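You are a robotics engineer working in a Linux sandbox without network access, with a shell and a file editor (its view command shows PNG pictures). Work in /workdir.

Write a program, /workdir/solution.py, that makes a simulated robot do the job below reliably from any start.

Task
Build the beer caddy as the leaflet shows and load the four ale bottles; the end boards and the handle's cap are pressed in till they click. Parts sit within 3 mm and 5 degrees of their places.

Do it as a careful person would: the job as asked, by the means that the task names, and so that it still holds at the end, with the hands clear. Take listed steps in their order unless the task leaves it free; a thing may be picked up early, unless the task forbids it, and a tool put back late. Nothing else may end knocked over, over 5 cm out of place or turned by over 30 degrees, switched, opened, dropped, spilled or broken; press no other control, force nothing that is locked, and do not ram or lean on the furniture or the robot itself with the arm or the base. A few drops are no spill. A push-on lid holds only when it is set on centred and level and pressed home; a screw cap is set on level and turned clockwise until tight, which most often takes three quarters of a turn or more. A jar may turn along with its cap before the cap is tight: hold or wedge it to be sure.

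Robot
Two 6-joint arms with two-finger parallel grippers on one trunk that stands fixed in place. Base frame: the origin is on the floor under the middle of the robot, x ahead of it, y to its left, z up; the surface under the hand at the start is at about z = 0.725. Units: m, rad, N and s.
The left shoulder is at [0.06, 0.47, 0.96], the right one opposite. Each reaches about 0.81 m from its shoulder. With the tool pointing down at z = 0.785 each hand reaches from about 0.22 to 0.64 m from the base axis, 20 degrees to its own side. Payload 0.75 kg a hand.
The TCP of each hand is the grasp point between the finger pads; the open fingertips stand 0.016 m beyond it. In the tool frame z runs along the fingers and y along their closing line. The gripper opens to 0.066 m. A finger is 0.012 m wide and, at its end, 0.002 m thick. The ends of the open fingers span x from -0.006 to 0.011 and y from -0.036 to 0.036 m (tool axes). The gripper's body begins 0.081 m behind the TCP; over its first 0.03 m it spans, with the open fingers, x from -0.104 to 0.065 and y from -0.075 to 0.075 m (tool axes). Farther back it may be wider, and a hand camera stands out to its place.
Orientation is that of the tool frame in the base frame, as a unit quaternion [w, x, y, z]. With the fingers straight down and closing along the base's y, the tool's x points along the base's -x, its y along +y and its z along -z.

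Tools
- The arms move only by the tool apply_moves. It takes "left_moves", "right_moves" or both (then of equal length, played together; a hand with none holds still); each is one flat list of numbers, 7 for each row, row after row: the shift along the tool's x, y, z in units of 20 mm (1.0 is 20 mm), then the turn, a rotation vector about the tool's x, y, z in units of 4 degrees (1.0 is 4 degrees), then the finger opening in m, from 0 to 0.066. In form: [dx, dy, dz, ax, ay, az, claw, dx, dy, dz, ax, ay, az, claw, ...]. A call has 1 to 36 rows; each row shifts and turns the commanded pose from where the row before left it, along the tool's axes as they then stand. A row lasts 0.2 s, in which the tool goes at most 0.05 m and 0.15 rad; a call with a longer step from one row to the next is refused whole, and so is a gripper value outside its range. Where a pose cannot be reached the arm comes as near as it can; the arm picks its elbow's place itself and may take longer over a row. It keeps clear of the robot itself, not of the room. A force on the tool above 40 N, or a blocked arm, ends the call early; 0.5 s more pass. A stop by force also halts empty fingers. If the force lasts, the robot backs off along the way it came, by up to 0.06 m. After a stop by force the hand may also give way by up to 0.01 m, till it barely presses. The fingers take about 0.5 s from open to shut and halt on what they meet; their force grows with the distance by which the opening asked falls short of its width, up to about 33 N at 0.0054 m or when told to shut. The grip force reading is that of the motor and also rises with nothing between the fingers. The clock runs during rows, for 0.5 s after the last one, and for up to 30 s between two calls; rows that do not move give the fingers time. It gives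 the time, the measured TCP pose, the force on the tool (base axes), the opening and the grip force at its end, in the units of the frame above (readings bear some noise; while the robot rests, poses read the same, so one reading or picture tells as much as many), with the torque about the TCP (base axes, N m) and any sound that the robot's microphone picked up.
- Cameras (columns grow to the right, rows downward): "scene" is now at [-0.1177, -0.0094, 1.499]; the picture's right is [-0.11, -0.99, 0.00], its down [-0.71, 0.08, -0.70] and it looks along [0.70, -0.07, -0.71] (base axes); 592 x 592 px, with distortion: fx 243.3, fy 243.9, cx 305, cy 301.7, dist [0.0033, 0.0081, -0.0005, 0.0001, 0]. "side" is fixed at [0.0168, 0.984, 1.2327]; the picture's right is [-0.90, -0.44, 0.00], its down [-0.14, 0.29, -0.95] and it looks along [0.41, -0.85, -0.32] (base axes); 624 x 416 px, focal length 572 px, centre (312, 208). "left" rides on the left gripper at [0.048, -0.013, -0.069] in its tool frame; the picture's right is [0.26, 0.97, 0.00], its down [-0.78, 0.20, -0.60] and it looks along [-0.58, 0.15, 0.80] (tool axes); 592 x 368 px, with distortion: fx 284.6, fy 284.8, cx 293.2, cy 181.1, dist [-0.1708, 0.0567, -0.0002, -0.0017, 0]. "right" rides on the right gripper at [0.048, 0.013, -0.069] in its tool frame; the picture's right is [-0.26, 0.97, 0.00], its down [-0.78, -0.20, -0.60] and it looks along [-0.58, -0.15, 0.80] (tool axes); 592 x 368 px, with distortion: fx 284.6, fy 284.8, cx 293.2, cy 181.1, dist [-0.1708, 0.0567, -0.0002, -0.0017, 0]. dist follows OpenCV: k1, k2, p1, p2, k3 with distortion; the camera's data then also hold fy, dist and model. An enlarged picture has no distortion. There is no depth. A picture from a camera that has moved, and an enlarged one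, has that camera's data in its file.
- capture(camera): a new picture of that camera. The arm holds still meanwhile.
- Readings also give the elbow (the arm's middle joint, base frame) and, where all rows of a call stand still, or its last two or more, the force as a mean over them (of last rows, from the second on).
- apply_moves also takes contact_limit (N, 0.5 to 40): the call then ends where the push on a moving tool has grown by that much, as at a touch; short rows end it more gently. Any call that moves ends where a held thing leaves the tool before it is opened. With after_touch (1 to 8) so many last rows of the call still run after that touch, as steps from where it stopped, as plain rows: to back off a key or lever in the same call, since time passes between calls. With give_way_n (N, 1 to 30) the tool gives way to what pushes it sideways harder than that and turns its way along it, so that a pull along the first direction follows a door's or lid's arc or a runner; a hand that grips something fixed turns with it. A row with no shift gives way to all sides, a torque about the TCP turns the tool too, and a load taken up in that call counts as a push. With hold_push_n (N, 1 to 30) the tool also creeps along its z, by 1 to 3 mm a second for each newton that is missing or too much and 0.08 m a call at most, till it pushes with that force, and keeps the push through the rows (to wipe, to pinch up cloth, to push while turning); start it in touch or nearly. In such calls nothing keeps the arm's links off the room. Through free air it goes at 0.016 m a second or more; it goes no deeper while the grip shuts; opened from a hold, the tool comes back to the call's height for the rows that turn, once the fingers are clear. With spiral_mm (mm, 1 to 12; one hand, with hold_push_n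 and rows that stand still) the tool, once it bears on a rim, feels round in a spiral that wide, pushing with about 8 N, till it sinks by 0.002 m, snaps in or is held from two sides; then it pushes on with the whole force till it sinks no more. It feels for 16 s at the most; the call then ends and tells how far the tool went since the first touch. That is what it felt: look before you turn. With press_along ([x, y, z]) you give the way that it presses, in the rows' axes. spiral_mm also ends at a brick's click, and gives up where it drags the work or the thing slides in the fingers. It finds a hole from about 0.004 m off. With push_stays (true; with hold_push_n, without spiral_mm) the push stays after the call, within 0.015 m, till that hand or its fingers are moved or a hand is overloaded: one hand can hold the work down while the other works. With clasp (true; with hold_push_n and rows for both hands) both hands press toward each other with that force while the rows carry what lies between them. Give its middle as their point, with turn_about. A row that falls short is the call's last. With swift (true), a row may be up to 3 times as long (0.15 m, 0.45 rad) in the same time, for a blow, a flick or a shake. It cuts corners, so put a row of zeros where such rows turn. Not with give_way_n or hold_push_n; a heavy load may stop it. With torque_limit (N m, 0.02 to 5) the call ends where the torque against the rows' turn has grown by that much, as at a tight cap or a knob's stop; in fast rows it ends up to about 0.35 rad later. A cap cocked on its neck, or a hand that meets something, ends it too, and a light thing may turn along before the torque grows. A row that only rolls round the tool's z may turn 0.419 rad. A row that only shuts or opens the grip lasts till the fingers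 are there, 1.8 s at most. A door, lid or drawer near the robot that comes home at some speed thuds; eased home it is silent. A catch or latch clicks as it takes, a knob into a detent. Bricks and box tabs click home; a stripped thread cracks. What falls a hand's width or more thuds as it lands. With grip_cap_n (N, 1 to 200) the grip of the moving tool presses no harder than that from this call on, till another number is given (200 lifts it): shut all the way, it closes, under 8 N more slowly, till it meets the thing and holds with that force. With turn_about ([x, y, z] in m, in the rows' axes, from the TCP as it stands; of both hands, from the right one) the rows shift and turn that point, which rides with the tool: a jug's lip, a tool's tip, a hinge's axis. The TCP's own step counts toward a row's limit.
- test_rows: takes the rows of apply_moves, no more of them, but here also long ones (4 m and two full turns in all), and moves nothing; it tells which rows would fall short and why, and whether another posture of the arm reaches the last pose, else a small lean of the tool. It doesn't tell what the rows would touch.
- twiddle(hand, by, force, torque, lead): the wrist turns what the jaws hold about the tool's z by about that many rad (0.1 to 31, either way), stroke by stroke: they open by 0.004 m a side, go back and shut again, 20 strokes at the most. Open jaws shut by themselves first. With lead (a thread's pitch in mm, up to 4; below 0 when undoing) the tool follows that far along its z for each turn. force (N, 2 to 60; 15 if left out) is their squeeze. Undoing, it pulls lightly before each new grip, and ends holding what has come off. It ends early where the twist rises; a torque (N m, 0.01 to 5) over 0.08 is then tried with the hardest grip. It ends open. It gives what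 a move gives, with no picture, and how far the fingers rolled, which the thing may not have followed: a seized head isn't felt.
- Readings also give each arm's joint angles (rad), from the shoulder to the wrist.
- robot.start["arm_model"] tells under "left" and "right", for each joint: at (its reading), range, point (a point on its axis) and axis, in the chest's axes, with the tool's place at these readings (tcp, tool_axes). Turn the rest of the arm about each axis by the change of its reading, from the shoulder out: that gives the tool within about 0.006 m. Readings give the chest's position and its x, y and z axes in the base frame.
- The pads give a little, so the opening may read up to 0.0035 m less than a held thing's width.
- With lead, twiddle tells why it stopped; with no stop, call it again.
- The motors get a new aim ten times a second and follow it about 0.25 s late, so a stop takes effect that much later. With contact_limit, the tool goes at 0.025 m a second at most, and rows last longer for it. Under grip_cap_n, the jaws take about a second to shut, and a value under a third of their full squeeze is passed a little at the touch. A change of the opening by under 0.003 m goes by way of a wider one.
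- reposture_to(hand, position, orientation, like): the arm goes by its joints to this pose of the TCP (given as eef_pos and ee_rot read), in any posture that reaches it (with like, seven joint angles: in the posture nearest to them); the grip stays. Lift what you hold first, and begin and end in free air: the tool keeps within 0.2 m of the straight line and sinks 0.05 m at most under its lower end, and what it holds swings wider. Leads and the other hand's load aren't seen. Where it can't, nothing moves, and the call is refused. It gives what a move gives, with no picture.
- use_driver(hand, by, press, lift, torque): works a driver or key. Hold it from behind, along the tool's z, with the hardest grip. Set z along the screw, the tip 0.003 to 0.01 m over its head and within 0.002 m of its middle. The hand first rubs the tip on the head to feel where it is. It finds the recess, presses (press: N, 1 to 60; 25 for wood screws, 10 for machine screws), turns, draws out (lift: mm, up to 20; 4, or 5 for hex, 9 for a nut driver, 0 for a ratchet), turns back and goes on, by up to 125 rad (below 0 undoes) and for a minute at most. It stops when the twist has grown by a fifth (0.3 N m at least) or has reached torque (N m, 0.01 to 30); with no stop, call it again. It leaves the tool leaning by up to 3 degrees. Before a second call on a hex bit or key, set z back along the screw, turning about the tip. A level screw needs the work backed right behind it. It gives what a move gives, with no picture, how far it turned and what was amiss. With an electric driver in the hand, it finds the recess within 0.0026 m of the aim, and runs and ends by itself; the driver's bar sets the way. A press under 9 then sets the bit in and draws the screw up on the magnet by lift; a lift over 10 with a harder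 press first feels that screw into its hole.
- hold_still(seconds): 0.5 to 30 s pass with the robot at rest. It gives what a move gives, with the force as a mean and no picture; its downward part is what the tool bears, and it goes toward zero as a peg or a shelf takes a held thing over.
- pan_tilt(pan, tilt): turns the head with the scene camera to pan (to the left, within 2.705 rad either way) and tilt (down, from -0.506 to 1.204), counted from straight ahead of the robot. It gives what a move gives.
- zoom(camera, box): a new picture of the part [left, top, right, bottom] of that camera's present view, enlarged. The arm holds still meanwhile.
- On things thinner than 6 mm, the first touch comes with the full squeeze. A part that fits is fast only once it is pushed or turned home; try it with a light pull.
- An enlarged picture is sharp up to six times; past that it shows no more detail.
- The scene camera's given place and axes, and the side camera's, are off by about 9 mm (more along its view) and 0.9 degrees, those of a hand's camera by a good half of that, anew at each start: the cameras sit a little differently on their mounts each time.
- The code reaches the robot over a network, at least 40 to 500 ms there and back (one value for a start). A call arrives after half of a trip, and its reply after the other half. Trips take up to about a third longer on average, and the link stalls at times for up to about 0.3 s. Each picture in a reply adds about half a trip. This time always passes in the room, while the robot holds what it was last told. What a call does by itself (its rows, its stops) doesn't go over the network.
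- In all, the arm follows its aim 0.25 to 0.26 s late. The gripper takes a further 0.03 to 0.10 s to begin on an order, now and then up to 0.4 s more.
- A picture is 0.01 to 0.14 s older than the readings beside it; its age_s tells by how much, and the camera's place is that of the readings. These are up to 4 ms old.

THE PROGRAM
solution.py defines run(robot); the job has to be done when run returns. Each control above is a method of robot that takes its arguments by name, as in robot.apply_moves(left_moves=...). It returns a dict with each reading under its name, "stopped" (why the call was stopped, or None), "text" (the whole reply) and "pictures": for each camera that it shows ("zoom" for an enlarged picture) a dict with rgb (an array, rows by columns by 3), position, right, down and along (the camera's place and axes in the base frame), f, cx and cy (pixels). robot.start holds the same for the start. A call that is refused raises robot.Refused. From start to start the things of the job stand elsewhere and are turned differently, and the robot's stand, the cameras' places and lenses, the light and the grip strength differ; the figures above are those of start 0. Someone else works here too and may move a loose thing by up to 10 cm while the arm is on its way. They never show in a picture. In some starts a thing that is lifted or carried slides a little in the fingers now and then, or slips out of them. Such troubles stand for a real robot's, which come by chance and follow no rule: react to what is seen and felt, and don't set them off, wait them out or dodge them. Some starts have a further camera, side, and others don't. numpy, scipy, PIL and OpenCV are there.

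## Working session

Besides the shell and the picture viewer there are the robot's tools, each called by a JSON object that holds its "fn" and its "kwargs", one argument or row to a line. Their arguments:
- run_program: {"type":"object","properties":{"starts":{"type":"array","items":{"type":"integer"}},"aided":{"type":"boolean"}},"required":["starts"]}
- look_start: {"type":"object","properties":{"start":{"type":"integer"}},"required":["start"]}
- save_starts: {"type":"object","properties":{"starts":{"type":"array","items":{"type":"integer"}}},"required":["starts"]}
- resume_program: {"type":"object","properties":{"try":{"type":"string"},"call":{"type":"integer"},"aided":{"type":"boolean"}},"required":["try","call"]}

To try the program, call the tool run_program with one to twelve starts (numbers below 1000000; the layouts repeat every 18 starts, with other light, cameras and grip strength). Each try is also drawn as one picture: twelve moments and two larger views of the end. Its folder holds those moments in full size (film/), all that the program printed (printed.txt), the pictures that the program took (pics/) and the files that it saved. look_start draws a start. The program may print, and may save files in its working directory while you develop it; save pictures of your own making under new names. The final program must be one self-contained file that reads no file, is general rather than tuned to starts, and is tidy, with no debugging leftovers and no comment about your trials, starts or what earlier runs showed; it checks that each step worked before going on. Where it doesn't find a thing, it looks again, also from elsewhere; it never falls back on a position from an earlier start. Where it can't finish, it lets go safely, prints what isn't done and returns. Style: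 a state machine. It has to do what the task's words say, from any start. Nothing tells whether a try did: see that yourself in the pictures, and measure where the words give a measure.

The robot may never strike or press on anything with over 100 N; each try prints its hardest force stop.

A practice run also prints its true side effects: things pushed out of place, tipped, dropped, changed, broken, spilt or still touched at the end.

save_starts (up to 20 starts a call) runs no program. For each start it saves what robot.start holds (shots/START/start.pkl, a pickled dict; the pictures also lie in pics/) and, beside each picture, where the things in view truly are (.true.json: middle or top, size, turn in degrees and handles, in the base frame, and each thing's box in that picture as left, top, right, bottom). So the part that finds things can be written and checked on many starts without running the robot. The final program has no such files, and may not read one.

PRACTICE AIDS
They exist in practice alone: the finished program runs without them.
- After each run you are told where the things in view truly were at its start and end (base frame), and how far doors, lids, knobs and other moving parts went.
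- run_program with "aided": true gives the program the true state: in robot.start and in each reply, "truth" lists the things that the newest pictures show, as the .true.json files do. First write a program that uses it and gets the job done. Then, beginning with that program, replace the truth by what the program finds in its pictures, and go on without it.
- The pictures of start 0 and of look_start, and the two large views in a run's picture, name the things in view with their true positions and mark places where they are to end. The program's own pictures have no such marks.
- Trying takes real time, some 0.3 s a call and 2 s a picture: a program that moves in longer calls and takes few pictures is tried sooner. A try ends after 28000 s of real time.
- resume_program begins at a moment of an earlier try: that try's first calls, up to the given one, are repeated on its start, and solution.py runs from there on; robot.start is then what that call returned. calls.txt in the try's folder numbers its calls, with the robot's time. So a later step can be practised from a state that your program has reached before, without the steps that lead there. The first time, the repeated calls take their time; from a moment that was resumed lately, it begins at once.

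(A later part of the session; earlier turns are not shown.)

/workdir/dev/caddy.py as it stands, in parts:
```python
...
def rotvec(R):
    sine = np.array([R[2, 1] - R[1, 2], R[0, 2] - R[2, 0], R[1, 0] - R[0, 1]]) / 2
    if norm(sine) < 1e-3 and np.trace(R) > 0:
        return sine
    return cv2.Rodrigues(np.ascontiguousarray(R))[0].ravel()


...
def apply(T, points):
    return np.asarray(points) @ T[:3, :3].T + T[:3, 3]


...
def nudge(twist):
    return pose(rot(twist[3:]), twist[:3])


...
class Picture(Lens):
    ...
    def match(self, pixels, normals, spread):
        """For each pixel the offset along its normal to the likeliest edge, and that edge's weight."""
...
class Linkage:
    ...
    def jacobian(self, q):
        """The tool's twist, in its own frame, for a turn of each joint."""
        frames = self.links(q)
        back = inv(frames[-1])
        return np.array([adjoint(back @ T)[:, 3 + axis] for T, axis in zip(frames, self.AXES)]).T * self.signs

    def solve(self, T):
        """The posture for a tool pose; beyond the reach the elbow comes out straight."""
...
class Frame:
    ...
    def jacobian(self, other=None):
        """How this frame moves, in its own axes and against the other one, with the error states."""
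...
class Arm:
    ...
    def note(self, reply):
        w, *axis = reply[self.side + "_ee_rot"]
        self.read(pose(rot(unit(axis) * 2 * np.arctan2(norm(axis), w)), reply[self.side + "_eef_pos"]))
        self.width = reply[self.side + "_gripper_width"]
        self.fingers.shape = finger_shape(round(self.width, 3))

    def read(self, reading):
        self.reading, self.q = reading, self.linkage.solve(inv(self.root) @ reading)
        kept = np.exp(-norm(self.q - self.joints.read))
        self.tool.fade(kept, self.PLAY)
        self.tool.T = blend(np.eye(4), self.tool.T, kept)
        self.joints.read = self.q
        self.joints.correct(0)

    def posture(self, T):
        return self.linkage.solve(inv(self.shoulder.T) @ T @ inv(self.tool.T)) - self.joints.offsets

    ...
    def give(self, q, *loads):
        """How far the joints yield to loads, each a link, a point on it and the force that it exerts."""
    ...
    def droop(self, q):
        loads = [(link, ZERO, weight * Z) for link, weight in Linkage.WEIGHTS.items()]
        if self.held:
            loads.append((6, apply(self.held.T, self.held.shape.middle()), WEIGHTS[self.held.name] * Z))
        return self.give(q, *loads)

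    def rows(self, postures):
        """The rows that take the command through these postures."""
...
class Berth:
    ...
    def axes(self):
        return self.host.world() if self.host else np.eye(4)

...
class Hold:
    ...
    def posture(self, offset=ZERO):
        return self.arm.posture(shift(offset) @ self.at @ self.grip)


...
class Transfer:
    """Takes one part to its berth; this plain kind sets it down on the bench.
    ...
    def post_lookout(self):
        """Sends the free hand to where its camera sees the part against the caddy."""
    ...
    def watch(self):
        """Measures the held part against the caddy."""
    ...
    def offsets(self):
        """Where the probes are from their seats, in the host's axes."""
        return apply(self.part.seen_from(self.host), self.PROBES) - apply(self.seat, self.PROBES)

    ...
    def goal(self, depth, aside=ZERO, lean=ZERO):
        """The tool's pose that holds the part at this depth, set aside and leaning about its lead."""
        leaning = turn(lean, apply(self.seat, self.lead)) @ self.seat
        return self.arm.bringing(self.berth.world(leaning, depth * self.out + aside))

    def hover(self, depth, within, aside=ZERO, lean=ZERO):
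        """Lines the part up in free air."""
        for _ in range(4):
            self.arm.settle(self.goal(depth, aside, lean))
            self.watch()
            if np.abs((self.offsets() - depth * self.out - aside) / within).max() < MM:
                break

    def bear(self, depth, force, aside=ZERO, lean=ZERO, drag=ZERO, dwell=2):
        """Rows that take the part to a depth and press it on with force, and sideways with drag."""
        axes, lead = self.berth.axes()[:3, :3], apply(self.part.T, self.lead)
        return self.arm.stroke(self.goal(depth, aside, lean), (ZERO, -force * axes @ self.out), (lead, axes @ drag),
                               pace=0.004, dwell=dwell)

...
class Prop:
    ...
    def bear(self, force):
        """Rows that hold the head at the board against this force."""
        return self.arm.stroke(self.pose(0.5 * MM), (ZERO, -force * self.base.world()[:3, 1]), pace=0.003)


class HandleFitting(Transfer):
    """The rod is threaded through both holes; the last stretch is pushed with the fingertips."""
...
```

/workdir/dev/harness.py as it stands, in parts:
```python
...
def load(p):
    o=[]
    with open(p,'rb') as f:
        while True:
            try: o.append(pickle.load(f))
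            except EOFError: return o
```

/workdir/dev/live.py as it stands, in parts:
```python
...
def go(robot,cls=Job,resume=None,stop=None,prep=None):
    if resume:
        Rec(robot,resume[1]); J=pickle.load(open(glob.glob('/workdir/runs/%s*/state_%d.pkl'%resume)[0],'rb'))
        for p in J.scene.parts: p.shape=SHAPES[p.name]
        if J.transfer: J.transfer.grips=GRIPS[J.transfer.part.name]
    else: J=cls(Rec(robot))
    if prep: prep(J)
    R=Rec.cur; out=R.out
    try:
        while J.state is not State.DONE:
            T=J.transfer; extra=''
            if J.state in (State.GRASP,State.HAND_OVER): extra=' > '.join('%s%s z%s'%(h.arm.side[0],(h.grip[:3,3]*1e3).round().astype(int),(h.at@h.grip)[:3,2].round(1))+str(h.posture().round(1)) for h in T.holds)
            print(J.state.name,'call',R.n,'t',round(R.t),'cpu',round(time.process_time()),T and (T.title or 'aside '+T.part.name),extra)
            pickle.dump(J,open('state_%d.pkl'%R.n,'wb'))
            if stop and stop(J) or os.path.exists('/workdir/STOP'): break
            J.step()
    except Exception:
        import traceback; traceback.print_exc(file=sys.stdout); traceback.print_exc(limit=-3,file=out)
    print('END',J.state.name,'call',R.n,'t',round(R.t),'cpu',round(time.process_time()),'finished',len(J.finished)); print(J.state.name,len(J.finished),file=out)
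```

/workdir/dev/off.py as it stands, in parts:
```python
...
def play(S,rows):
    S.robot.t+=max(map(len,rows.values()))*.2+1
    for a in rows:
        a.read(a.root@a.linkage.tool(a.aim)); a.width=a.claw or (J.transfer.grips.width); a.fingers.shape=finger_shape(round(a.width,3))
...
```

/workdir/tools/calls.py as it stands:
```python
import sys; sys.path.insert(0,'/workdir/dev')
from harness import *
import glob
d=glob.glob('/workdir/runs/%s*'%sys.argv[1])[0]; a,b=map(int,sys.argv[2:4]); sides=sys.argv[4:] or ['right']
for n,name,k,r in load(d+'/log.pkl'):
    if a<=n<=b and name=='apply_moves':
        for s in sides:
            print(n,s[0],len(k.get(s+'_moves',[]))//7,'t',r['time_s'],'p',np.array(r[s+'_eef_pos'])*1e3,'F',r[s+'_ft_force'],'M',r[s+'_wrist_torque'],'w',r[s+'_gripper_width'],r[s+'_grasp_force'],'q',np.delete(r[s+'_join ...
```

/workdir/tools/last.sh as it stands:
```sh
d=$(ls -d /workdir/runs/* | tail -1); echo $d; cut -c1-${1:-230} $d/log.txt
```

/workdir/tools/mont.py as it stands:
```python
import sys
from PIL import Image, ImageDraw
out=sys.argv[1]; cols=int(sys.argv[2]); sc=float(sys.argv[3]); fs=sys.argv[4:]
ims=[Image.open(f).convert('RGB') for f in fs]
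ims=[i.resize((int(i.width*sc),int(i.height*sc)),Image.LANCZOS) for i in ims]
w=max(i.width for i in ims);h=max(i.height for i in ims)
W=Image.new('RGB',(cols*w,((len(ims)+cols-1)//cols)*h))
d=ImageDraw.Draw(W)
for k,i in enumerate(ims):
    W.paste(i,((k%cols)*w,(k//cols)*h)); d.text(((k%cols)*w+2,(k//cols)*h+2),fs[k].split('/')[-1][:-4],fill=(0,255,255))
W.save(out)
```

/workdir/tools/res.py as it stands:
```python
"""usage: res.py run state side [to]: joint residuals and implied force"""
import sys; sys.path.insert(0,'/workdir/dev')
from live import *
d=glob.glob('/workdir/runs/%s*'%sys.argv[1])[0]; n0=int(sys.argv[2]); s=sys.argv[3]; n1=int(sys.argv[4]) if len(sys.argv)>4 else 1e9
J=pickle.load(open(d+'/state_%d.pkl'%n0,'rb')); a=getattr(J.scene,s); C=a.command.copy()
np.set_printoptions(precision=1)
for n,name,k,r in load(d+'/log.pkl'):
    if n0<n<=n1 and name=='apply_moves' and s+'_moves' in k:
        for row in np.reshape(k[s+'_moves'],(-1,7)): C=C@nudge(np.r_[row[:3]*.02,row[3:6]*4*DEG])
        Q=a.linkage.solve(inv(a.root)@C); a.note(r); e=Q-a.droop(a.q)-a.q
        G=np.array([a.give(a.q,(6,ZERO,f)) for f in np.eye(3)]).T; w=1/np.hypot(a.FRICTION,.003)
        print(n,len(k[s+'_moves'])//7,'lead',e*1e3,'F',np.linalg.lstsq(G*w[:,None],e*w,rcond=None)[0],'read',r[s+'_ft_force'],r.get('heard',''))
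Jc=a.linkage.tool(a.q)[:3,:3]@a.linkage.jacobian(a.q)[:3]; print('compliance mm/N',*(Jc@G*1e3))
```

```bash
cd /workdir; cat > /tmp/a.py <<'E'
import sys; sys.path.insert(0,'/workdir/dev')
from live import *
d=glob.glob('/workdir/runs/%s*'%sys.argv[1])[0]; n0=int(sys.argv[2]); s=sys.argv[3]; n1=int(sys.argv[4]) if len(sys.argv)>4 else 1e9
J=pickle.load(open(d+'/state_%d.pkl'%n0,'rb')); a=getattr(J.scene,s); C=a.command.copy()
np.set_printoptions(precision=1); print(a.linkage.lengths)
for n,name,k,r in load(d+'/log.pkl'):
    if n0<n<=n1 and name=='apply_moves' and s+'_moves' in k:
        Cs=[]
        for row in np.reshape(k[s+'_moves'],(-1,7)): C=C@nudge(np.r_[row[:3]*.02,row[3:6]*4*DEG]); Cs.append(C)
        a.note(r); Q=a.linkage.solve(inv(a.root)@np.array(Cs)); e=Q-a.droop(a.q)-a.q
        Jw=np.kron(np.eye(2),a.reading[:3,:3])@a.linkage.jacobian(a.q)
        tau=-Jw.T@np.r_[r[s+'_ft_force'],r[s+'_wrist_torque']]
        print(n,'cart',Jw@e[-1]*1e3,'lead',e[-1]*1e3,'tau',tau.round(2),'qdiff',(a.q-np.delete(r[s+'_joint angles'],2))*1e3); print('      j3',e[-12:,2]*1e3)
E
python3 /tmp/a.py 029 165 right 217
```

```text
(0, 0.3058975645538879, 0.3000236823985733, 0, 0, 0.19974751562910611)
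170 cart [ 0.1 -1.5 -0.2 -5.6 -1.2  1.2] lead [-0.5 -2.5  4.4 -4.8  1.2 -0.9] tau [-0.4 -0.3 -0.1 -0.2  0.  -0. ] qdiff [-0.9  1.1 -1.1  1.3  2.2  0.4]
      j3 [-26.9  33.2 -22.1  28.5 -17.4  23.8 -12.7  19.1  -8.   14.3   4.4   4.4]
174 cart [ -0.5  -3.1  -3.6 -10.8   0.6   2.3] lead [-1.1 -2.9 15.8 -6.9 -4.6 -3.5] tau [ 0.1  1.8  1.4 -0.3  0.6 -0. ] qdiff [ 0.3  0.3 -2.3  1.   3.5  0.7]
      j3 [-1.8  2.7  9.2 15.4 19.4 21.4 21.4 21.4 15.8]
178 cart [-0.1 -3.4 -2.7 -2.3  3.   1.6] lead [ -4.3 -11.7  31.7   1.7 -15.1  -8.6] tau [ 0.1  0.1  0.2  0.   0.2 -0. ] qdiff [ 0.8 -2.   2.3 -0.9 -0.7  1.5]
      j3 [32.3 21.7 16.2 21.3 31.3 36.3 33.8 28.9 26.3 26.3 26.3 31.7]
182 cart [ 0.4 -2.1 -3.6 -2.9 -0.7 -1.9] lead [ -2.1  -5.6  22.7  -2.2 -15.5  -2.4] tau [ 0.  -1.4 -1.4  0.1 -0.9  0. ] qdiff [ 1.   0.4 -3.8 -1.6  4.   3.8]
      j3 [26.  10.5  2.3 20.8 35.4 42.7 31.9 24.7 21.  21.  21.  22.7]
186 cart [ 1.1 -1.6  1.7 -4.4 -1.4  1.9] lead [-2.  -0.  -6.2 -4.   8.7 -2.3] tau [-0.  -0.6  0.1 -0.   0.4 -0. ] qdiff [-0.2 -2.5  2.2  0.8 -3.3  1.5]
      j3 [ -0.3 -20.2 -30.7 -10.4   8.5  17.7  13.3   4.1  -0.7  -0.7  -0.7  -6.2]
190 cart [-2.1 -1.2 -6.4 -9.   6.2  3.4] lead [ 1.6  3.2 13.8 -2.  -6.1 -2.6] tau [0.5 3.7 2.2 0.1 0.4 0. ] qdiff [-0.4 -0.4  1.6  1.7  1.2 -0. ]
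      j3 [-21.3 -15.8  -7.8  -0.2   6.9  13.5  17.6  19.5  19.5  19.5  13.8]
194 cart [ 0.  -1.1 -1.2 -4.7  0.6  0.6] lead [-0.5  0.8  1.9 -3.   1.  -0.6] tau [-0.2 -0.6 -0.2  0.1 -0.   0.1] qdiff [ 0.   1.1 -2.8 -1.5  2.6  1.2]
      j3 [  5.5  -4.8 -10.2   2.5  12.2  17.1  14.6   9.8   7.3   7.3   7.3   1.9]
198 cart [ 0.6 -0.9  3.8 -3.3  0.5  0.3] lead [ -1.2  -1.3 -10.7  -2.6  14.5   1.1] tau [-0.2 -0.3  0.2 -0.1  0.3  0. ] qdiff [ 0.2  0.1  0.1 -0.9 -0.2 -0.4]
      j3 [-17.4 -29.6 -36.  -15.    4.3  14.    6.7  -2.8  -7.7  -7.7  -7.7 -10.7]
202 cart [-0.6 -2.3 -6.1 -7.4  2.7  2.3] lead [ -1.1   1.8  15.8  -2.8 -10.1  -4.6] tau [0.4 0.1 0.2 0.1 0.2 0. ] qdiff [-0.3  0.9 -1.1  0.7  1.5  0.2]
      j3 [-14.4  -7.4   2.8  12.5  18.6  21.4  21.4  21.4  15.8]
206 cart [-0.3 -2.1 -2.3 -2.6  0.9  2.1] lead [-2.1 -5.5 18.3 -0.3 -9.6 -5.7] tau [-0.6 -0.5 -0.3 -0.2  0.   0. ] qdiff [ 1.3 -1.1 -0.  -2.4  1.5  2.1]
      j3 [17.1  7.3  2.1 16.8 27.2 32.6 21.  15.9 13.1 13.1 13.1 18.3]
210 cart [ -0.6  -2.4  -6.4 -11.5   6.1  -4.7] lead [-0.7  7.5  5.3 -5.  -1.1  4.8] tau [-0.7 -0.1  0.  -0.2  0.1  0.1] qdiff [ 0.5 -2.   4.5  0.6 -2.2  0.1]
      j3 [13.1 -0.4 -7.4  3.5 17.7 24.9 21.4 14.5 10.8 10.8 10.8  5.3]
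214 cart [-0.1 -1.6 -2.9 -7.3  1.   5.3] lead [-0.6  3.4  2.2 -4.1  0.8 -5.1] tau [-0.2 -0.   0.1 -0.1  0.1  0. ] qdiff [-0.5 -0.1 -1.1 -0.   4.3  2.6]
      j3 [  4.3 -12.9 -21.9  -1.3  16.8  25.9  14.1   5.2   0.5   0.5   0.5   2.2]
```

```bash
cd /workdir; python3 tools/calls.py 029_start0 165 217 right | cut -c1-170; sed -n '208,224p' runs/029_start0/log.txt; cat > /tmp/a.py <<'E'
import sys; sys.path.insert(0,'/workdir/dev')
from live import *
d=glob.glob('/workdir/runs/%s*'%sys.argv[1])[0]; n0=int(sys.argv[2]); s=sys.argv[3]; n1=int(sys.argv[4]) if len(sys.argv)>4 else 1e9
J=pickle.load(open(d+'/state_%d.pkl'%n0,'rb')); a=getattr(J.scene,s); C=a.command.copy()
np.set_printoptions(precision=1)
for n,name,k,r in load(d+'/log.pkl'):
    if n0<n<=n1 and name=='apply_moves' and s+'_moves' in k:
        Cs=[]
        for row in np.reshape(k[s+'_moves'],(-1,7)): C=C@nudge(np.r_[row[:3]*.02,row[3:6]*4*DEG]); Cs.append(C[:3,3]*1e3)
        a.note(r); print(n,Cs[-1],a.reading[:3,3]*1e3,Cs[-1]-a.reading[:3,3]*1e3,'z',np.array(Cs)[-12:,2]%100, [l for l in r['text'].split('\n') if not re.match('left|right|chest|head|time',l)])
E
python3 /tmp/a.py 029 165 right 217
```

```text
165 r 21 t 421.3 p [489.  -30.7 887.9] F [-3.2, -3.6, -0.8] M [-0.04, -0.01, -0.02] w 0.007 33.2 q [0.73 0.9  0.74 0.21 1.3  2.27]  
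166 r 0 t 427.4 p [490.2 -30.3 887.5] F [-2.8, -3.0, -0.8] M [-0.01, -0.01, -0.03] w 0.007 32.8 q [0.73 0.9  0.73 0.21 1.29 2.27]  
170 r 18 t 432.9 p [491.2 -31.9 860.7] F [-0.4, 0.5, -0.6] M [0.07, 0.01, -0.03] w 0.007 32.7 q [0.73 0.95 0.74 0.2  1.27 2.26]  
174 r 9 t 436.8 p [491.1 -30.6 851.6] F [1.6, 1.5, 2.3] M [0.2, 0.04, -0.03] w 0.007 33.4 q [0.73 0.95 0.75 0.21 1.24 2.25]  
178 r 23 t 443.2 p [491.3 -31.1 854.6] F [1.0, 0.7, 0.0] M [-0.03, 0.02, 0.0] w 0.007 33.3 q [0.74 1.02 0.61 0.15 1.37 2.29]  
182 r 18 t 448.6 p [491.1 -32.2 853.5] F [-3.2, -3.3, -1.4] M [-0.04, -0.04, 0.02] w 0.007 33.6 q [0.74 1.02 0.6  0.15 1.38 2.29]  
186 r 18 t 454.0 p [490.6 -32.1 847.2] F [1.8, 1.9, -1.3] M [-0.01, 0.05, 0.0] w 0.007 33.7 q [0.75 1.02 0.62 0.15 1.36 2.29]  
190 r 11 t 458.0 p [493.7 -31.6 836.4] F [2.0, 0.9, 5.9] M [-0.2, 0.06, 0.04] w 0.007 32.5 q [0.74 1.03 0.65 0.15 1.31 2.28]  
194 r 25 t 464.8 p [490.9 -32.8 833. ] F [0.2, 0.4, -0.9] M [-0.06, 0.01, 0.12] w 0.007 33.4 q [0.74 1.03 0.67 0.16 1.31 2.28]  
198 r 24 t 471.3 p [489.9 -33.3 824.6] F [1.1, 1.6, -0.8] M [-0.02, 0.02, 0.02] w 0.007 33.1 q [0.74 1.03 0.68 0.15 1.29 2.27]  
202 r 9 t 475.1 p [490.8 -32.3 821.9] F [1.3, 0.4, 0.0] M [-0.03, 0.03, 0.03] w 0.007 32.9 q [0.74 1.03 0.7  0.16 1.27 2.27]  
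206 r 19 t 480.8 p [490.  -33.  818.5] F [-0.6, 0.7, -0.9] M [0.04, 0.0, 0.0] w 0.007 33.4 q [0.74 1.04 0.68 0.15 1.29 2.28]  
210 r 18 t 486.5 p [490.1 -32.8 819.4] F [-0.3, 1.3, -0.3] M [-0.04, 0.01, 0.05] w 0.007 33.2 q [0.74 1.03 0.7  0.15 1.27 2.27]  
214 r 18 t 491.9 p [489.6 -33.7 816.6] F [0.3, 0.7, -0.2] M [0.01, 0.0, 0.02] w 0.007 33.4 q [0.74 1.03 0.7  0.16 1.26 2.27]  
  wiggle 17.8 1.5 1.0
      see 195 left base ok 0.92/583/z1 moved 0.6 mm 0.1 deg
      see 195 left slat ok 0.98/151/z2 moved 1.2 mm 0.3 deg
      see 196 right base ok 0.98/244/z1 moved 0.1 mm 0.1 deg
      see 196 right slat ok 1.00/52/z1 moved 0.1 mm 0.3 deg
      see 197 scene base ok 0.97/1170/z1 moved 0.1 mm 0.0 deg
      see 197 scene slat ok 0.94/89/z3 moved 1.0 mm 0.1 deg
  watch 197 off [ 0.3 -0.9 16.4] [ 0.5 -0.9 16.3] rot [-0.   0.  -0.1] doubt [0.2 0.2 0.2]
  wiggle 14.3 1.5 1.4
      see 199 left base ok 0.90/584/z3 moved 1.3 mm 0.1 deg
      see 199 left slat ok 0.97/140/z1 moved 0.5 mm 0.4 deg
      see 200 right base ok 0.99/235/z1 moved 0.3 mm 0.0 deg
      see 200 right slat ok 1.00/52/z1 moved 0.1 mm 0.4 deg
      see 201 scene base ok 0.96/1170/z1 moved 0.1 mm 0.0 deg
      see 201 scene slat ok 0.95/100/z3 moved 0.9 mm 0.1 deg
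  watch 201 off [ 0.3 -0.   8.3] [ 0.2 -0.   7.5] rot [-0.3  0.   0.1] doubt [0.2 0.1 0.2]
      see 203 left base ok 0.90/584/z2 moved 0.6 mm 0.2 deg
170 [494.7 -30.  880.1] [491.2 -31.9 860.7] [ 3.5  1.9 19.4] z [65.6 93.4 67.8 91.2 70.  89.  72.2 86.9 74.3 84.7 80.1 80.1] []
174 [494.3 -30.  867.5] [491.1 -30.6 851.6] [ 3.2  0.6 15.9] z [71.4 69.3 66.2 63.1 61.  60.  60.  60.  67.5] []
178 [494.6 -31.  871.5] [491.3 -31.1 854.6] [ 3.3  0.1 16.9] z [66.9 67.1 67.4 67.1 66.9 66.6 66.7 66.9 67.  67.  67.  71.5] []
182 [495.  -30.7 869.5] [491.1 -32.2 853.5] [ 3.9  1.5 16. ] z [64.9 65.2 65.4 67.8 67.5 67.3 63.9 64.  64.1 64.1 64.1 69.5] []
186 [495.2 -30.1 868.5] [490.6 -32.1 847.2] [ 4.6  2.  21.3] z [64.2 64.4 64.7 72.8 72.5 72.2 64.  64.1 64.3 64.3 64.3 68.5] []
190 [495.6 -28.8 849.7] [493.7 -31.6 836.4] [ 1.9  2.8 13.3] z [59.9 57.8 54.6 51.3 48.  44.8 42.7 41.9 41.9 41.9 49.7] []
194 [494.9 -30.  851.4] [490.9 -32.8 833. ] [ 4.   2.8 18.4] z [46.1 46.3 46.6 51.5 51.2 50.9 45.1 45.2 45.4 45.4 45.4 51.4] []
198 [494.6 -30.1 847.9] [489.9 -33.3 824.6] [ 4.7  3.2 23.3] z [43.7 43.9 44.1 49.7 49.2 48.9 40.9 41.1 41.3 41.3 41.3 47.9] []
202 [494.6 -30.3 835.4] [490.8 -32.3 821.9] [ 3.8  2.  13.5] z [41.6 39.5 36.1 32.7 30.6 29.8 29.8 29.8 35.4] []
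206 [494.1 -30.8 835.8] [490.  -33.  818.5] [ 4.1  2.2 17.3] z [31.1 31.4 31.8 28.8 28.5 28.1 30.9 31.1 31.3 31.3 31.3 35.8] []
210 [493.9 -30.8 832.5] [490.1 -32.8 819.4] [ 3.8  2.  13.1] z [25.9 26.2 26.6 36.4 36.  35.7 28.7 28.9 29.  29.  29.  32.5] []
214 [493.9 -30.9 833.2] [489.6 -33.7 816.6] [ 4.3  2.8 16.6] z [28.5 28.9 29.3 29.5 29.1 28.8 27.3 27.5 27.7 27.7 27.7 33.2] []
```

```bash
cd /workdir; cat > solution.py <<'E'
import sys; sys.path.insert(0,'/workdir/dev')
from live import *
_goal=Transfer.goal
HandleFitting.goal=lambda T,depth,aside=ZERO,lean=ZERO:_goal(T,depth,aside,lean+np.cross(aside,Y)/.158)
def trace(T,stations):
    arm=T.arm; axes=T.berth.axes()[:3,:3]; path=[]
    for k,(depth,force,aside) in enumerate(stations):
        q=arm.posture(T.goal(depth,aside)); th=arm.give(q,(6,apply(T.part.T,T.lead),-force*axes@T.out))
        path.append(q+th)
    arm.aim,arm.thrust=q,th
    T.play(arm.rows(path))
def spiral(reach,turns,per=10):
    t=np.linspace(0,1,turns*per)
    return [reach*np.sqrt(1-s)*(rot(2*np.pi*turns*s*Y)@X) for s in t]
def rub(T,gate,force,reach,turns,trim):
    trace(T,[(d,0,trim) for d in np.linspace(T.depth(),gate,4)]+[(gate,force*min(1,(i+1)/6),a+trim) for i,a in enumerate(spiral(reach*MM,turns))])
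def fit(T):
    T.post_lookout(); T.watch(); G=.1805
    for way in (-Z,Z,X,-Z):
        lean=7*DEG*np.cross(Y,way); f=1.2
        T.play(T.bear(.187,0)); T.hover(.186,(1,3,1),-1.5*MM*way,lean)
        T.play(T.bear(G,f,-2*MM*way,lean),T.bear(G-MM,f,1*MM*way,lean,.4*way))
        T.play(T.bear(G-2*MM,f,drag=.2*way),T.bear(G-5*MM,.5)); T.watch()
        print('RESULT hook',way,(T.offsets()*1e3).round(1),(T.host.T[:2,3]*1e3).round(1))
    for k in range(3):
        if T.depth()<G-2*MM: break
        rub(T,G-.5*MM,1.3,3.5,6,ZERO); T.watch(); print('RESULT rub',(T.offsets()*1e3).round(1),(T.host.T[:2,3]*1e3).round(1))
    if T.depth()>G-2*MM: raise KeyError
    trim=ZERO
    for depth in (0.12, 0.06, 0.036):
        T.play(T.bear(depth, 0,trim)); T.watch(); trim=trim-.6*T.offsets()[0]*[1,0,1]
    T.play(T.bear(.022, 0,trim)); T.watch(); G=.0166
    for force,reach in [(1.3,3.5),(1.3,3.5),(1.3,2.5),(1.3,2.5),(1.8,3.5),(1.8,3.5)]:
        rub(T,G-.5*MM,force,reach,6,trim); T.watch(); print('RESULT rub2',force,reach,trim*1e3,(T.offsets()*1e3).round(1),(T.host.T[:2,3]*1e3).round(1))
        trim=trim-.4*T.offsets()[0]*[1,0,1]
        T.play(T.bear(.022,-.3,trim)); T.watch()
    raise KeyError
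HandleFitting.fit=fit
def run(robot): go(robot,Aided,('029_start0',286))
E
sed -i 's/traceback.print_exc(limit=-3,file=out)/traceback.print_exc(limit=-1,file=out)/' dev/live.py
```

```text
(no output)
```

{"fn": "resume_program", "kwargs": {
  "try": "029_start0",
  "call": 286
}}

```text
start 0: the program ran to its end; ended at 910 s after 151 calls; force stops 0; side effects: caddy handle is still touched; picture: runs/032_start0/film.png
truly, at the start (base frame, m): caddy base middle [0.505, -0.047, 0.736], turned -89.0 degrees; caddy slat middle [0.455, 0.195, 0.753], turned -89.0 degrees; caddy slat middle [0.5, 0.195, 0.753], turned -89.0 degrees; caddy handle middle [0.401, 0.188, 0.751], turned 1.0 degrees; ale bottle middle [0.435, -0.204, 0.828], turned -90.0 degrees; ale bottle middle [0.455, -0.314, 0.828], turned -164.0 degrees; ale bottle middle [0.539, -0.2, 0.828], turned -94.0 degrees; ale bottle middle [0.582, -0.294, 0.828], turned -174.0 degrees; caddy end board middle [0.547, 0.196, 0.837], turned 1.0 degrees; caddy end board middle [0.597, 0.196, 0.837], turned 1.0 degrees; handle end cap middle [0.367, -0.261, 0.734], turned 41.0 degrees; mill hopper middle [0.44, -0.425, 0.752], turned -90.0 degrees; mill spindle middle [0.565, -0.43, 0.791], turned -90.0 degrees; spindle rest middle [0.565, -0.43, 0.733], turned -90.0 degrees; parts rack middle [0.495, 0.195, 0.745], turned -89.0 degrees; mill drawer middle [0.428, -0.52, 0.746], turned -90.0 degrees
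truly, at the end (base frame, m): caddy base middle [0.406, -0.043, 0.736], turned -85.0 degrees; caddy slat middle [0.485, -0.037, 0.807], turned -85.0 degrees; caddy slat middle [0.327, -0.049, 0.807], turned -86.0 degrees; caddy handle middle [0.406, -0.024, 0.92], turned 4.0 degrees; ale bottle middle [0.435, -0.204, 0.828], turned -90.0 degrees; ale bottle middle [0.455, -0.314, 0.828], turned -164.0 degrees; ale bottle middle [0.539, -0.2, 0.828], turned -94.0 degrees; ale bottle middle [0.582, -0.294, 0.828], turned -174.0 degrees; caddy end board middle [0.413, -0.125, 0.838], turned -85.0 degrees; caddy end board middle [0.4, 0.038, 0.838], turned 95.0 degrees; handle end cap middle [0.367, -0.261, 0.734], turned 41.0 degrees; parts rack middle [0.496, 0.195, 0.745], turned -89.0 degrees; leaflet middle [0.726, -0.018, 0.83], turned -88.0 degrees; whole butter stick middle [0.39, 0.4, 0.747], turned -90.0 degrees; butter board middle [0.39, 0.445, 0.728], turned -90.0 degrees; microwave dish middle [0.49, 0.445, 0.748], turned -90.0 degrees
Traceback (most recent call last):
  File "solution.py", line 37, in fit
    raise KeyError
KeyError
FIT 5
```

```bash
cd /workdir; sh tools/last.sh | grep -v "see \|TRIAL" | grep -B100 Traceback | head -70
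```

```text
/workdir/runs/032_start0
FIT call 286 t 0 cpu 0 the handle 
  watch 290 off [  2.2 220.3  -2.1] rot [0.1 0.4 0.5] doubt [0.2 0.4 0.2]
  watch 295 off [ -1.3 184.5   1.1] rot [-7.5 -0.3 -0.2] doubt [0.2 0.4 0.2]
  watch 299 off [  3.1 185.7  -0.3] rot [-7.1  0.1  0.6] doubt [0.2 0.3 0.1]
  watch 303 off [  0.  185.4   3.5] rot [-8.1  0.  -0.2] doubt [0.2 0.3 0.2]
  watch 307 off [  0.2 185.8   1.5] rot [-7.7 -0.3  0.2] doubt [0.2 0.3 0.2]
  watch 312 off [ -0.7 175.6   1.7] rot [-0.3  0.  -0.2] doubt [0.3 0.6 0.2]
RESULT hook [-0. -0. -1.] [[ -0.7 175.6   1.7]] [410.4 -27.9]
  watch 317 off [  0.8 185.7   1.4] rot [ 6.7  0.1 -0. ] doubt [0.2 0.3 0.2]
  watch 321 off [ -0.4 186.2  -0.9] rot [ 7.  -0.  -0.4] doubt [0.2 0.3 0.2]
  watch 326 off [ -0.3 175.3  -0. ] rot [ 1.1 -0.6  0.1] doubt [0.3 0.6 0.2]
RESULT hook [0. 0. 1.] [[ -0.3 175.3  -0. ]] [410.4 -28. ]
  watch 331 off [ -2.1 185.5   2.3] rot [-0.3  0.4 -7.9] doubt [0.2 0.3 0.2]
  watch 335 off [  2.2 185.7  -3.2] rot [ 0.1 -0.7 -6.5] doubt [0.2 0.4 0.2]
  watch 339 off [ -2.8 185.9   1.9] rot [-0.5 -0.6 -7.9] doubt [0.2 0.3 0.2]
  watch 343 off [ -0.6 185.6   2. ] rot [-0.6  0.1 -7.4] doubt [0.2 0.3 0.2]
  watch 348 off [ -1.4 175.8   1.2] rot [-0.   0.1 -0.5] doubt [0.3 0.5 0.2]
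RESULT hook [1. 0. 0.] [[ -1.4 175.8   1.2]] [410.5 -28.2]
  watch 353 off [ -2.1 185.4   0.1] rot [-7.  -0.4 -0.5] doubt [0.2 0.3 0.2]
  watch 358 off [  1.6 184.9   1.8] rot [-7.3 -0.1  0.5] doubt [0.2 0.3 0.2]
  watch 362 off [ -0.7 185.9   1. ] rot [-7.6 -0.  -0.2] doubt [0.2 0.3 0.2]
  watch 367 off [  0.7 174.3   0.3] rot [ 0.8 -0.5  0.1] doubt [0.2 0.5 0.2]
RESULT hook [-0. -0. -1.] [[  0.7 174.3   0.3]] [410.5 -28.2]
  watch 371 off [  1.2 121.2  -1.9] rot [ 0.5 -0.5  0.3] doubt [0.4 0.9 0.1]
  watch 375 off [-0.8 62.   1.2] rot [-0.5  0.1 -0.3] doubt [0.2 0.4 0.2]
  watch 379 off [-0.5 37.5 -0.2] rot [ 0.2  0.1 -0.1] doubt [0.2 0.4 0.2]
  watch 383 off [-0.7 23.1  1. ] rot [-0.2  0.3 -0. ] doubt [0.2 0.4 0.2]
  watch 388 off [-2.8 16.9 -1.8] rot [ 0.6 -0.  -0.9] doubt [0.2 0.4 0.2]
RESULT rub2 1.3 3.5 [0.06 0.   0.5 ] [[-2.8 16.9 -1.8]] [410.1 -31.7]
  watch 392 off [ 1.3 19.8  1.1] rot [-0.5  0.2  0.4] doubt [0.2 0.4 0.2]
  watch 397 off [-1.8 16.8 -0.8] rot [ 0.5  0.2 -0.4] doubt [0.2 0.4 0.2]
RESULT rub2 1.3 3.5 [1.19 0.   1.2 ] [[-1.8 16.8 -0.8]] [409.6 -34.9]
  watch 401 off [ 1.  20.6  1.5] rot [-0.9  0.2  0.4] doubt [0.2 0.4 0.2]
  watch 406 off [-1.9 15.3  1.4] rot [-0.2  0.  -0.4] doubt [0.2 0.4 0.2]
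RESULT rub2 1.3 2.5 [1.9  0.   1.51] [[-1.9 15.3  1.4]] [409.1 -38. ]
  watch 410 off [ 2.5 19.7  0.7] rot [-0.6 -0.2  0.9] doubt [0.2 0.4 0.2]
  watch 415 off [-0.8 15.3 -0.3] rot [ 0.3 -0.1 -0.1] doubt [0.2 0.4 0.2]
RESULT rub2 1.3 2.5 [2.66 0.   0.93] [[-0.8 15.3 -0.3]] [408.3 -39.7]
  watch 419 off [ 1.9 20.9  0.9] rot [-0.5 -0.1  1. ] doubt [0.2 0.4 0.2]
  watch 424 off [-1.2 10.5  0.3] rot [ 0.1 -0.1 -0.3] doubt [0.4 0.7 0.2]
RESULT rub2 1.8 3.5 [3.   0.   1.06] [[-1.2 10.5  0.3]] [407.5 -39.4]
  watch 428 off [ 3.5 20.4 -0.1] rot [-0.3  0.2  1.4] doubt [0.2 0.4 0.2]
  watch 433 off [-2.3 16.7 -2.4] rot [ 0.5 -0.3 -0.9] doubt [0.2 0.4 0.2]
RESULT rub2 1.8 3.5 [3.47 0.   0.96] [[-2.3 16.7 -2.4]] [406.  -44.2]
  watch 437 off [ 3.2 21.1  1. ] rot [-0.7  0.3  1.3] doubt [0.2 0.4 0.2]
Traceback (most recent call last):
```

```bash
cd /workdir; head -3 runs/032_start0/calls.txt | cut -c1-150; tail -2 runs/032_start0/calls.txt | cut -c1-150; cat > solution.py <<'E'
import sys; sys.path.insert(0,'/workdir/dev')
from live import *
_goal=Transfer.goal
HandleFitting.goal=lambda T,depth,aside=ZERO,lean=ZERO:_goal(T,depth,aside,lean+np.cross(aside,Y)/.158)
def fit(T):
    T.post_lookout(); T.watch(); G=.1805
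    for way in (-Z,Z,X,-Z):
        lean=7*DEG*np.cross(Y,way); f=1.0
        T.play(T.bear(.187,0,-1.5*MM*way,lean)); T.watch()
        T.play(T.bear(G,f,-2*MM*way,lean),T.bear(G-MM,f,1*MM*way,lean,.4*way))
        T.play(T.bear(G-2*MM,f,drag=.2*way),T.bear(G-5*MM,.3)); T.watch()
        print('RESULT hook',way,(T.offsets()*1e3).round(1),(T.host.T[:2,3]*1e3).round(1))
        if T.depth()<G-2*MM: break
    for depth in (0.1, 0.036,.022):
        T.play(T.bear(depth, 0)); T.watch()
    G=.0168; o=lambda:(T.offsets()[0]*1e3).round(1)
    for way,s in [(-Z,0),(-Z,0),(-Z,0),(-Z,0),(-Z,2.5),(Z,2.5),(X,2.5),(-X,2.5),(-Z,2.5),(Z,2.5),(X,2.5),(-X,2.5),(-Z,4),(Z,4),(-Z,4),(Z,4)]:
        a=s*MM*way
        T.play(T.bear(G+5*MM,0,-a)); o1=o()
        if s: T.play(T.bear(G-1.5*MM,0,-a,dwell=0),T.bear(G-2*MM,0,dwell=0),T.bear(G-2.5*MM,0,a,dwell=0),T.bear(G-4*MM,0))
        else: T.play(T.bear(G-4*MM,0))
        o2=o(); T.watch(); print('RESULT',way,s,'free',o1,'read',o2,'seen',o(),(T.host.T[:2,3]*1e3).round(1),(rotvec(T.host.T[:3,:3])[2]/DEG).round(1))
    raise KeyError
HandleFitting.fit=fit
def run(robot): go(robot,Aided,('029_start0',286))
E
```

```text
1 3.4 s apply_moves
2 6.1 s apply_moves
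3 6.3 s capture
436 910.0 s zoom
437 910.3 s zoom
```

{"fn": "resume_program", "kwargs": {
  "try": "029_start0",
  "call": 286
}}

```text
start 0: the program ran to its end; ended at 722 s after 44 calls; force stops 0; side effects: caddy handle is still touched; picture: runs/033_start0/film.png
truly, at the start (base frame, m): caddy base middle [0.505, -0.047, 0.736], turned -89.0 degrees; caddy slat middle [0.455, 0.195, 0.753], turned -89.0 degrees; caddy slat middle [0.5, 0.195, 0.753], turned -89.0 degrees; caddy handle middle [0.401, 0.188, 0.751], turned 1.0 degrees; ale bottle middle [0.435, -0.204, 0.828], turned -90.0 degrees; ale bottle middle [0.455, -0.314, 0.828], turned -164.0 degrees; ale bottle middle [0.539, -0.2, 0.828], turned -94.0 degrees; ale bottle middle [0.582, -0.294, 0.828], turned -174.0 degrees; caddy end board middle [0.547, 0.196, 0.837], turned 1.0 degrees; caddy end board middle [0.597, 0.196, 0.837], turned 1.0 degrees; handle end cap middle [0.367, -0.261, 0.734], turned 41.0 degrees; mill hopper middle [0.44, -0.425, 0.752], turned -90.0 degrees; mill spindle middle [0.565, -0.43, 0.791], turned -90.0 degrees; spindle rest middle [0.565, -0.43, 0.733], turned -90.0 degrees; parts rack middle [0.495, 0.195, 0.745], turned -89.0 degrees; mill drawer middle [0.428, -0.52, 0.746], turned -90.0 degrees
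truly, at the end (base frame, m): caddy base middle [0.404, -0.097, 0.764], turned -89.0 degrees; caddy slat middle [0.483, -0.116, 0.832], turned -89.0 degrees; caddy slat middle [0.326, -0.119, 0.832], turned -89.0 degrees; caddy handle middle [0.421, 0.036, 0.938], turned -21.0 degrees; ale bottle middle [0.435, -0.241, 0.831], turned -90.0 degrees; ale bottle middle [0.455, -0.314, 0.828], turned -164.0 degrees; ale bottle middle [0.539, -0.2, 0.828], turned -94.0 degrees; ale bottle middle [0.582, -0.294, 0.828], turned -174.0 degrees; caddy end board middle [0.406, -0.204, 0.838], turned -89.0 degrees; caddy end board middle [0.403, -0.049, 0.885], turned 91.0 degrees; handle end cap middle [0.367, -0.261, 0.734], turned 41.0 degrees; parts rack middle [0.496, 0.195, 0.745], turned -89.0 degrees; whole butter stick middle [0.39, 0.4, 0.747], turned -90.0 degrees; leaflet middle [0.726, -0.018, 0.83], turned -88.0 degrees; microwave dish middle [0.49, 0.445, 0.748], turned -90.0 degrees; butter board middle [0.39, 0.445, 0.728], turned -90.0 degrees
DONE 5
```

```bash
cd /workdir; sh tools/last.sh | grep -v "see \|TRIAL" | head -9;  sh tools/last.sh | grep RESULT
```

```text
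/workdir/runs/033_start0
FIT call 286 t 0 cpu 0 the handle 
  watch 290 off [  2.4 220.4  -2.3] rot [0.1 0.3 0.5] doubt [0.2 0.4 0.2]
  watch 294 off [  5.2 193.8  -9.8] rot [-4.2  0.   1.5] doubt [0.2 0.4 0.2]
  watch 299 off [  2.6 193.4  -7.4] rot [2.1 0.1 0.9] doubt [0.2 0.4 0.2]
RESULT hook [-0. -0. -1.] [[  2.6 193.4  -7.4]] [410.8 -45.9]
  watch 303 off [  3.5 193.9  -6.5] rot [ 8.5 -0.   0.9] doubt [0.2 0.4 0.2]
  watch 308 off [  3.6 193.2  -8. ] rot [ 2.5 -0.2  2.2] doubt [0.2 0.4 0.2]
RESULT hook [0. 0. 1.] [[  3.6 193.2  -8. ]] [411.6 -60.1]
RESULT hook [-0. -0. -1.] [[  2.6 193.4  -7.4]] [410.8 -45.9]
RESULT hook [0. 0. 1.] [[  3.6 193.2  -8. ]] [411.6 -60.1]
RESULT hook [1. 0. 0.] [[  3.7 192.6  -7.2]] [410.9 -72.5]
RESULT hook [-0. -0. -1.] [[  4.1 186.3  -2.7]] [412.2 -74.8]
```

```bash
cd /workdir; python3 - <<'E'
s=open('solution.py').read()
s=s.replace("T.play(T.bear(.187,0,-1.5*MM*way,lean)); T.watch()","""T.hover(.204,(1.5,3,1.5),MM*way,lean); T.play(T.bear(.189,0,MM*way,lean)); T.watch()
        if T.depth()>.192: T.play(T.bear(.204,0,MM*way,lean)); continue""")
s=s.replace("if T.depth()<G-2*MM: break","""if T.depth()<G-2*MM: break
        T.play(T.bear(.204,0))
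    else: raise KeyError""")
s=s.replace("(0.1, 0.036,.022)","(0.1, 0.036,.025)").replace("    G=.0168;","    assert T.depth()<.028\n    G=.0168;")
open('solution.py','w').write(s)
E
```

```text
(no output)
```

{"fn": "resume_program", "kwargs": {
  "try": "029_start0",
  "call": 286
}}

```text
start 0: the program ran to its end; ended at 750 s after 66 calls; force stops 0; side effects: caddy handle is still touched; picture: runs/034_start0/film.png
truly, at the start (base frame, m): caddy base middle [0.505, -0.047, 0.736], turned -89.0 degrees; caddy slat middle [0.455, 0.195, 0.753], turned -89.0 degrees; caddy slat middle [0.5, 0.195, 0.753], turned -89.0 degrees; caddy handle middle [0.401, 0.188, 0.751], turned 1.0 degrees; ale bottle middle [0.435, -0.204, 0.828], turned -90.0 degrees; ale bottle middle [0.455, -0.314, 0.828], turned -164.0 degrees; ale bottle middle [0.539, -0.2, 0.828], turned -94.0 degrees; ale bottle middle [0.582, -0.294, 0.828], turned -174.0 degrees; caddy end board middle [0.547, 0.196, 0.837], turned 1.0 degrees; caddy end board middle [0.597, 0.196, 0.837], turned 1.0 degrees; handle end cap middle [0.367, -0.261, 0.734], turned 41.0 degrees; mill hopper middle [0.44, -0.425, 0.752], turned -90.0 degrees; mill spindle middle [0.565, -0.43, 0.791], turned -90.0 degrees; spindle rest middle [0.565, -0.43, 0.733], turned -90.0 degrees; parts rack middle [0.495, 0.195, 0.745], turned -89.0 degrees; mill drawer middle [0.428, -0.52, 0.746], turned -90.0 degrees
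truly, at the end (base frame, m): caddy base middle [0.411, -0.03, 0.736], turned -91.0 degrees; caddy slat middle [0.489, -0.031, 0.807], turned -91.0 degrees; caddy slat middle [0.332, -0.028, 0.807], turned -91.0 degrees; caddy handle middle [0.411, -0.004, 0.92], turned -1.0 degrees; ale bottle middle [0.435, -0.204, 0.828], turned -90.0 degrees; ale bottle middle [0.455, -0.314, 0.828], turned -164.0 degrees; ale bottle middle [0.539, -0.2, 0.828], turned -94.0 degrees; ale bottle middle [0.582, -0.294, 0.828], turned -174.0 degrees; caddy end board middle [0.409, -0.112, 0.838], turned -91.0 degrees; caddy end board middle [0.412, 0.052, 0.838], turned 89.0 degrees; handle end cap middle [0.367, -0.261, 0.734], turned 41.0 degrees; parts rack middle [0.496, 0.195, 0.745], turned -89.0 degrees; leaflet middle [0.726, -0.018, 0.83], turned -88.0 degrees; whole butter stick middle [0.39, 0.4, 0.747], turned -90.0 degrees; butter board middle [0.39, 0.445, 0.728], turned -90.0 degrees; microwave dish middle [0.49, 0.445, 0.748], turned -90.0 degrees
Traceback (most recent call last):
  File "solution.py", line 19, in fit
    assert T.depth()<.028
           ^^^^^^^^^^^^^^
AssertionError
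FIT 5
```

```bash
cd /workdir; sh tools/last.sh | grep -v "see \|TRIAL" | head -11;  sh tools/last.sh | grep RESULT
```

```text
/workdir/runs/034_start0
FIT call 286 t 0 cpu 0 the handle 
  watch 290 off [  2.3 220.3  -2.1] rot [0.1 0.5 0.5] doubt [0.2 0.4 0.2]
  watch 294 off [ -0.  202.9  -2.6] rot [-6.5 -0.9  0. ] doubt [0.2 0.3 0.2]
  watch 298 off [  1.1 203.7  -0.8] rot [-6.5 -0.5  0.3] doubt [0.2 0.3 0.2]
  watch 302 off [ -2.1 189.9   0.5] rot [-7.5  0.3 -0.6] doubt [0.2 0.3 0.2]
  watch 307 off [ -0.2 178.9   1.9] rot [-1.1 -0.1 -0.1] doubt [0.3 0.6 0.2]
RESULT hook [-0. -0. -1.] [[ -0.2 178.9   1.9]] [411.2 -28.1]
  watch 312 off [  0.9 203.7   1.2] rot [ 6.7 -9.4 -0.1] doubt [0.2 0.4 0.2]
  watch 316 off [ -2.4 190.4   3. ] rot [ 6.1  1.8 -0.4] doubt [0.2 0.3 0.2]
  watch 321 off [ -0.2 180.    0.2] rot [ 0.3 -0.2  0.1] doubt [0.2 0.3 0.2]
RESULT hook [-0. -0. -1.] [[ -0.2 178.9   1.9]] [411.2 -28.1]
RESULT hook [0. 0. 1.] [[ -0.2 180.    0.2]] [411.6 -28.8]
RESULT hook [1. 0. 0.] [[ -0.5 175.2   0.2]] [411.6 -28.9]
```

```bash
cd /workdir; sh tools/last.sh | grep -v "see \|TRIAL" | sed -n 12,24p; python3 tools/res.py 034 286 left | cut -c1-130;  sh tools/last.sh | grep "handle" | sed -n '8,25p'; python3 tools/mont.py /tmp/m.png 2 0.62 runs/034_start0/ov/{305,306,319,320}.jpg
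```

```text
RESULT hook [0. 0. 1.] [[ -0.2 180.    0.2]] [411.6 -28.8]
  watch 326 off [  3.  205.   -1.8] rot [ 0.6 -0.3 -6.1] doubt [0.2 0.3 0.2]
  watch 331 off [  2.4 203.3   0.9] rot [ 0.1 -0.8 -6.5] doubt [0.2 0.3 0.2]
  watch 335 off [ -1.9 189.7   1.4] rot [-0.6  0.3 -7. ] doubt [0.2 0.3 0.2]
  watch 340 off [ -0.5 175.2   0.2] rot [-0.  -0.3 -0. ] doubt [0.3 0.5 0.2]
RESULT hook [1. 0. 0.] [[ -0.5 175.2   0.2]] [411.6 -28.9]
  watch 344 off [ 6.1 99.2 -6.4] rot [2.5 0.5 2.3] doubt [1.9 3.7 0.3]
  watch 348 off [-3.3 42.5  3.4] rot [-1.4 -0.  -1.2] doubt [0.2 0.4 0.3]
  watch 352 off [-0.3 28.6  0.2] rot [0.2 0.2 0. ] doubt [0.2 0.4 0.2]
Traceback (most recent call last):
  File "/workdir/dev/live.py", line 55, in go
    J.step()
    ~~~~~~^^
291 20 lead [-2.1 -2.4 -1.5 -4.   4.5  7. ] F [-2.8  2.   2.5] read [1.2, -1.1, -0.1] 
295 17 lead [ -3.7   0.5  -1.9   7.9   3.9 -11. ] F [-2.9  1.9  5.3] read [0.8, 0.6, -0.1] 
299 9 lead [ 0.3 -0.9 -5.5 -5.5  1.   1.9] F [-0.7  0.6  1.2] read [0.7, 0.1, -0.3] 
303 15 lead [ -0.2   0.   -0.7   6.7   2.2 -12. ] F [-1.7  0.9  3. ] read [-0.4, 1.1, -0.5] 
304 21 lead [ 3.   5.5 -3.7  2.3 -7.1  1.1] F [ 3.7 -2.9 -2.6] read [-0.9, 3.0, -0.8] 
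308 12 lead [-1.5  0.   0.8  4.6  3.9 -3.9] F [-2.   1.2  1.5] read [0.3, -0.2, -0.6] 
309 20 lead [-2.2  1.  -1.2 -0.8  0.  -5.1] F [0.2 0.2 0.3] read [0.6, -1.5, -0.7] 
313 20 lead [-1.4  2.8 -4.4  1.3 -4.5 -3.1] F [ 2.  -1.2  0.2] read [-2.6, 1.2, -1.1] 
317 16 lead [ 0.7 -5.   5.8 12.4 -7.5 -7.1] F [ 2.5 -2.4 -3.6] read [0.3, 1.6, 0.6] 
318 22 lead [ 9.2  6.5 -9.2  1.1  5.2  8.1] F [-2.4  0.4  3.5] read [-1.7, 2.2, -0.1] 
322 13 lead [-2.3 -3.2 -2.9 -0.5 10.8 -2.1] F [-5.2  3.4  6.1] read [2.0, -1.6, -0.5] 
323 20 lead [-0.2  3.9 -5.7  4.2  5.2 -3.1] F [-2.4  1.2  4.2] read [0.6, -0.7, -1.0] 
327 17 lead [ 3.3 -1.1 -3.3  2.4  4.1 -1.2] F [-2.2  0.7  3.4] read [0.5, -0.4, -0.9] 
328 17 lead [-0.8  2.  -2.   3.1  6.  -4.1] F [-2.8  1.5  3.3] read [0.8, 0.7, -0.3] 
332 9 lead [-0.1  2.1 -6.8  1.   1.6 -4.5] F [-0.7  0.4  3. ] read [-1.0, 0.5, -0.1] 
336 15 lead [-1.8 -2.3  1.9  0.7  0.4  5.7] F [-0.3  0.4  0.4] read [-0.8, 0.5, 0.2] 
337 22 lead [ 1.4  3.6 -7.3  4.5  6.6 -1.4] F [-3.1  1.7  5.3] read [-0.1, -0.3, 0.3] 
341 24 lead [ 0.6  4.5 -6.1  6.9 -3.  -7.1] F [ 1.1 -1.3  1.5] read [-0.4, 1.7, -1.2] 
345 21 lead [ 6.4  4.7 -9.4  3.2  0.2 -5.5] F [-0.4 -0.5  2.5] read [-1.8, 1.1, -2.6] 
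349 9 lead [  4.1   5.9 -10.    1.7   1.5  -0.9] F [-0.6  0.1  2.6] read [-1.2, 1.1, -2.2] 
compliance mm/N [3.6 2.6 0.3] [ 2.6  3.  -0.4] [ 0.3 -0.4  1.5]
      see 296 right handle ok 0.83/256/z1 moved 0.3 mm 0.1 deg
      see 297 left handle ok 0.86/247/z4 moved 0.8 mm 0.5 deg
      see 298 scene handle ok 0.86/267/z2 moved 0.4 mm 0.2 deg
      see 300 right handle ok 0.83/227/z1 moved 0.5 mm 0.1 deg
      see 301 left handle ok 0.82/242/z3 moved 1.6 mm 1.1 deg
      see 302 scene handle ok 0.86/246/z1 moved 0.2 mm 0.1 deg
      see 305 right handle ok 0.87/235/z3 moved 1.0 mm 0.9 deg
      see 306 left handle ok 0.49/229/z2 0.83/232/z1 moved 2.8 mm 0.7 deg
      see 307 scene handle ok 0.88/219/z3 moved 1.2 mm 0.8 deg
      see 310 right handle ok 0.68/233/z1 0.69/231/z1 0.77/235/z3 moved 20.0 mm 5.9 deg
      see 311 left handle ok 0.82/248/z6 moved 19.3 mm 5.6 deg
      see 312 scene handle ok 0.84/229/z3 moved 0.7 mm 0.3 deg
      see 314 right handle ok 0.74/220/z1 0.77/216/z0 0.75/229/z1 moved 0.7 mm 0.2 deg
      see 315 left handle ok 0.86/233/z3 moved 1.3 mm 1.9 deg
      see 316 scene handle ok 0.83/205/z1 moved 0.1 mm 0.1 deg
      see 319 right handle ok 0.83/232/z1 moved 0.4 mm 0.4 deg
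      see 320 left handle ok 0.80/239/z2 moved 0.7 mm 0.1 deg
      see 321 scene handle ok 0.82/202/z0 moved 0.0 mm 0.0 deg
```

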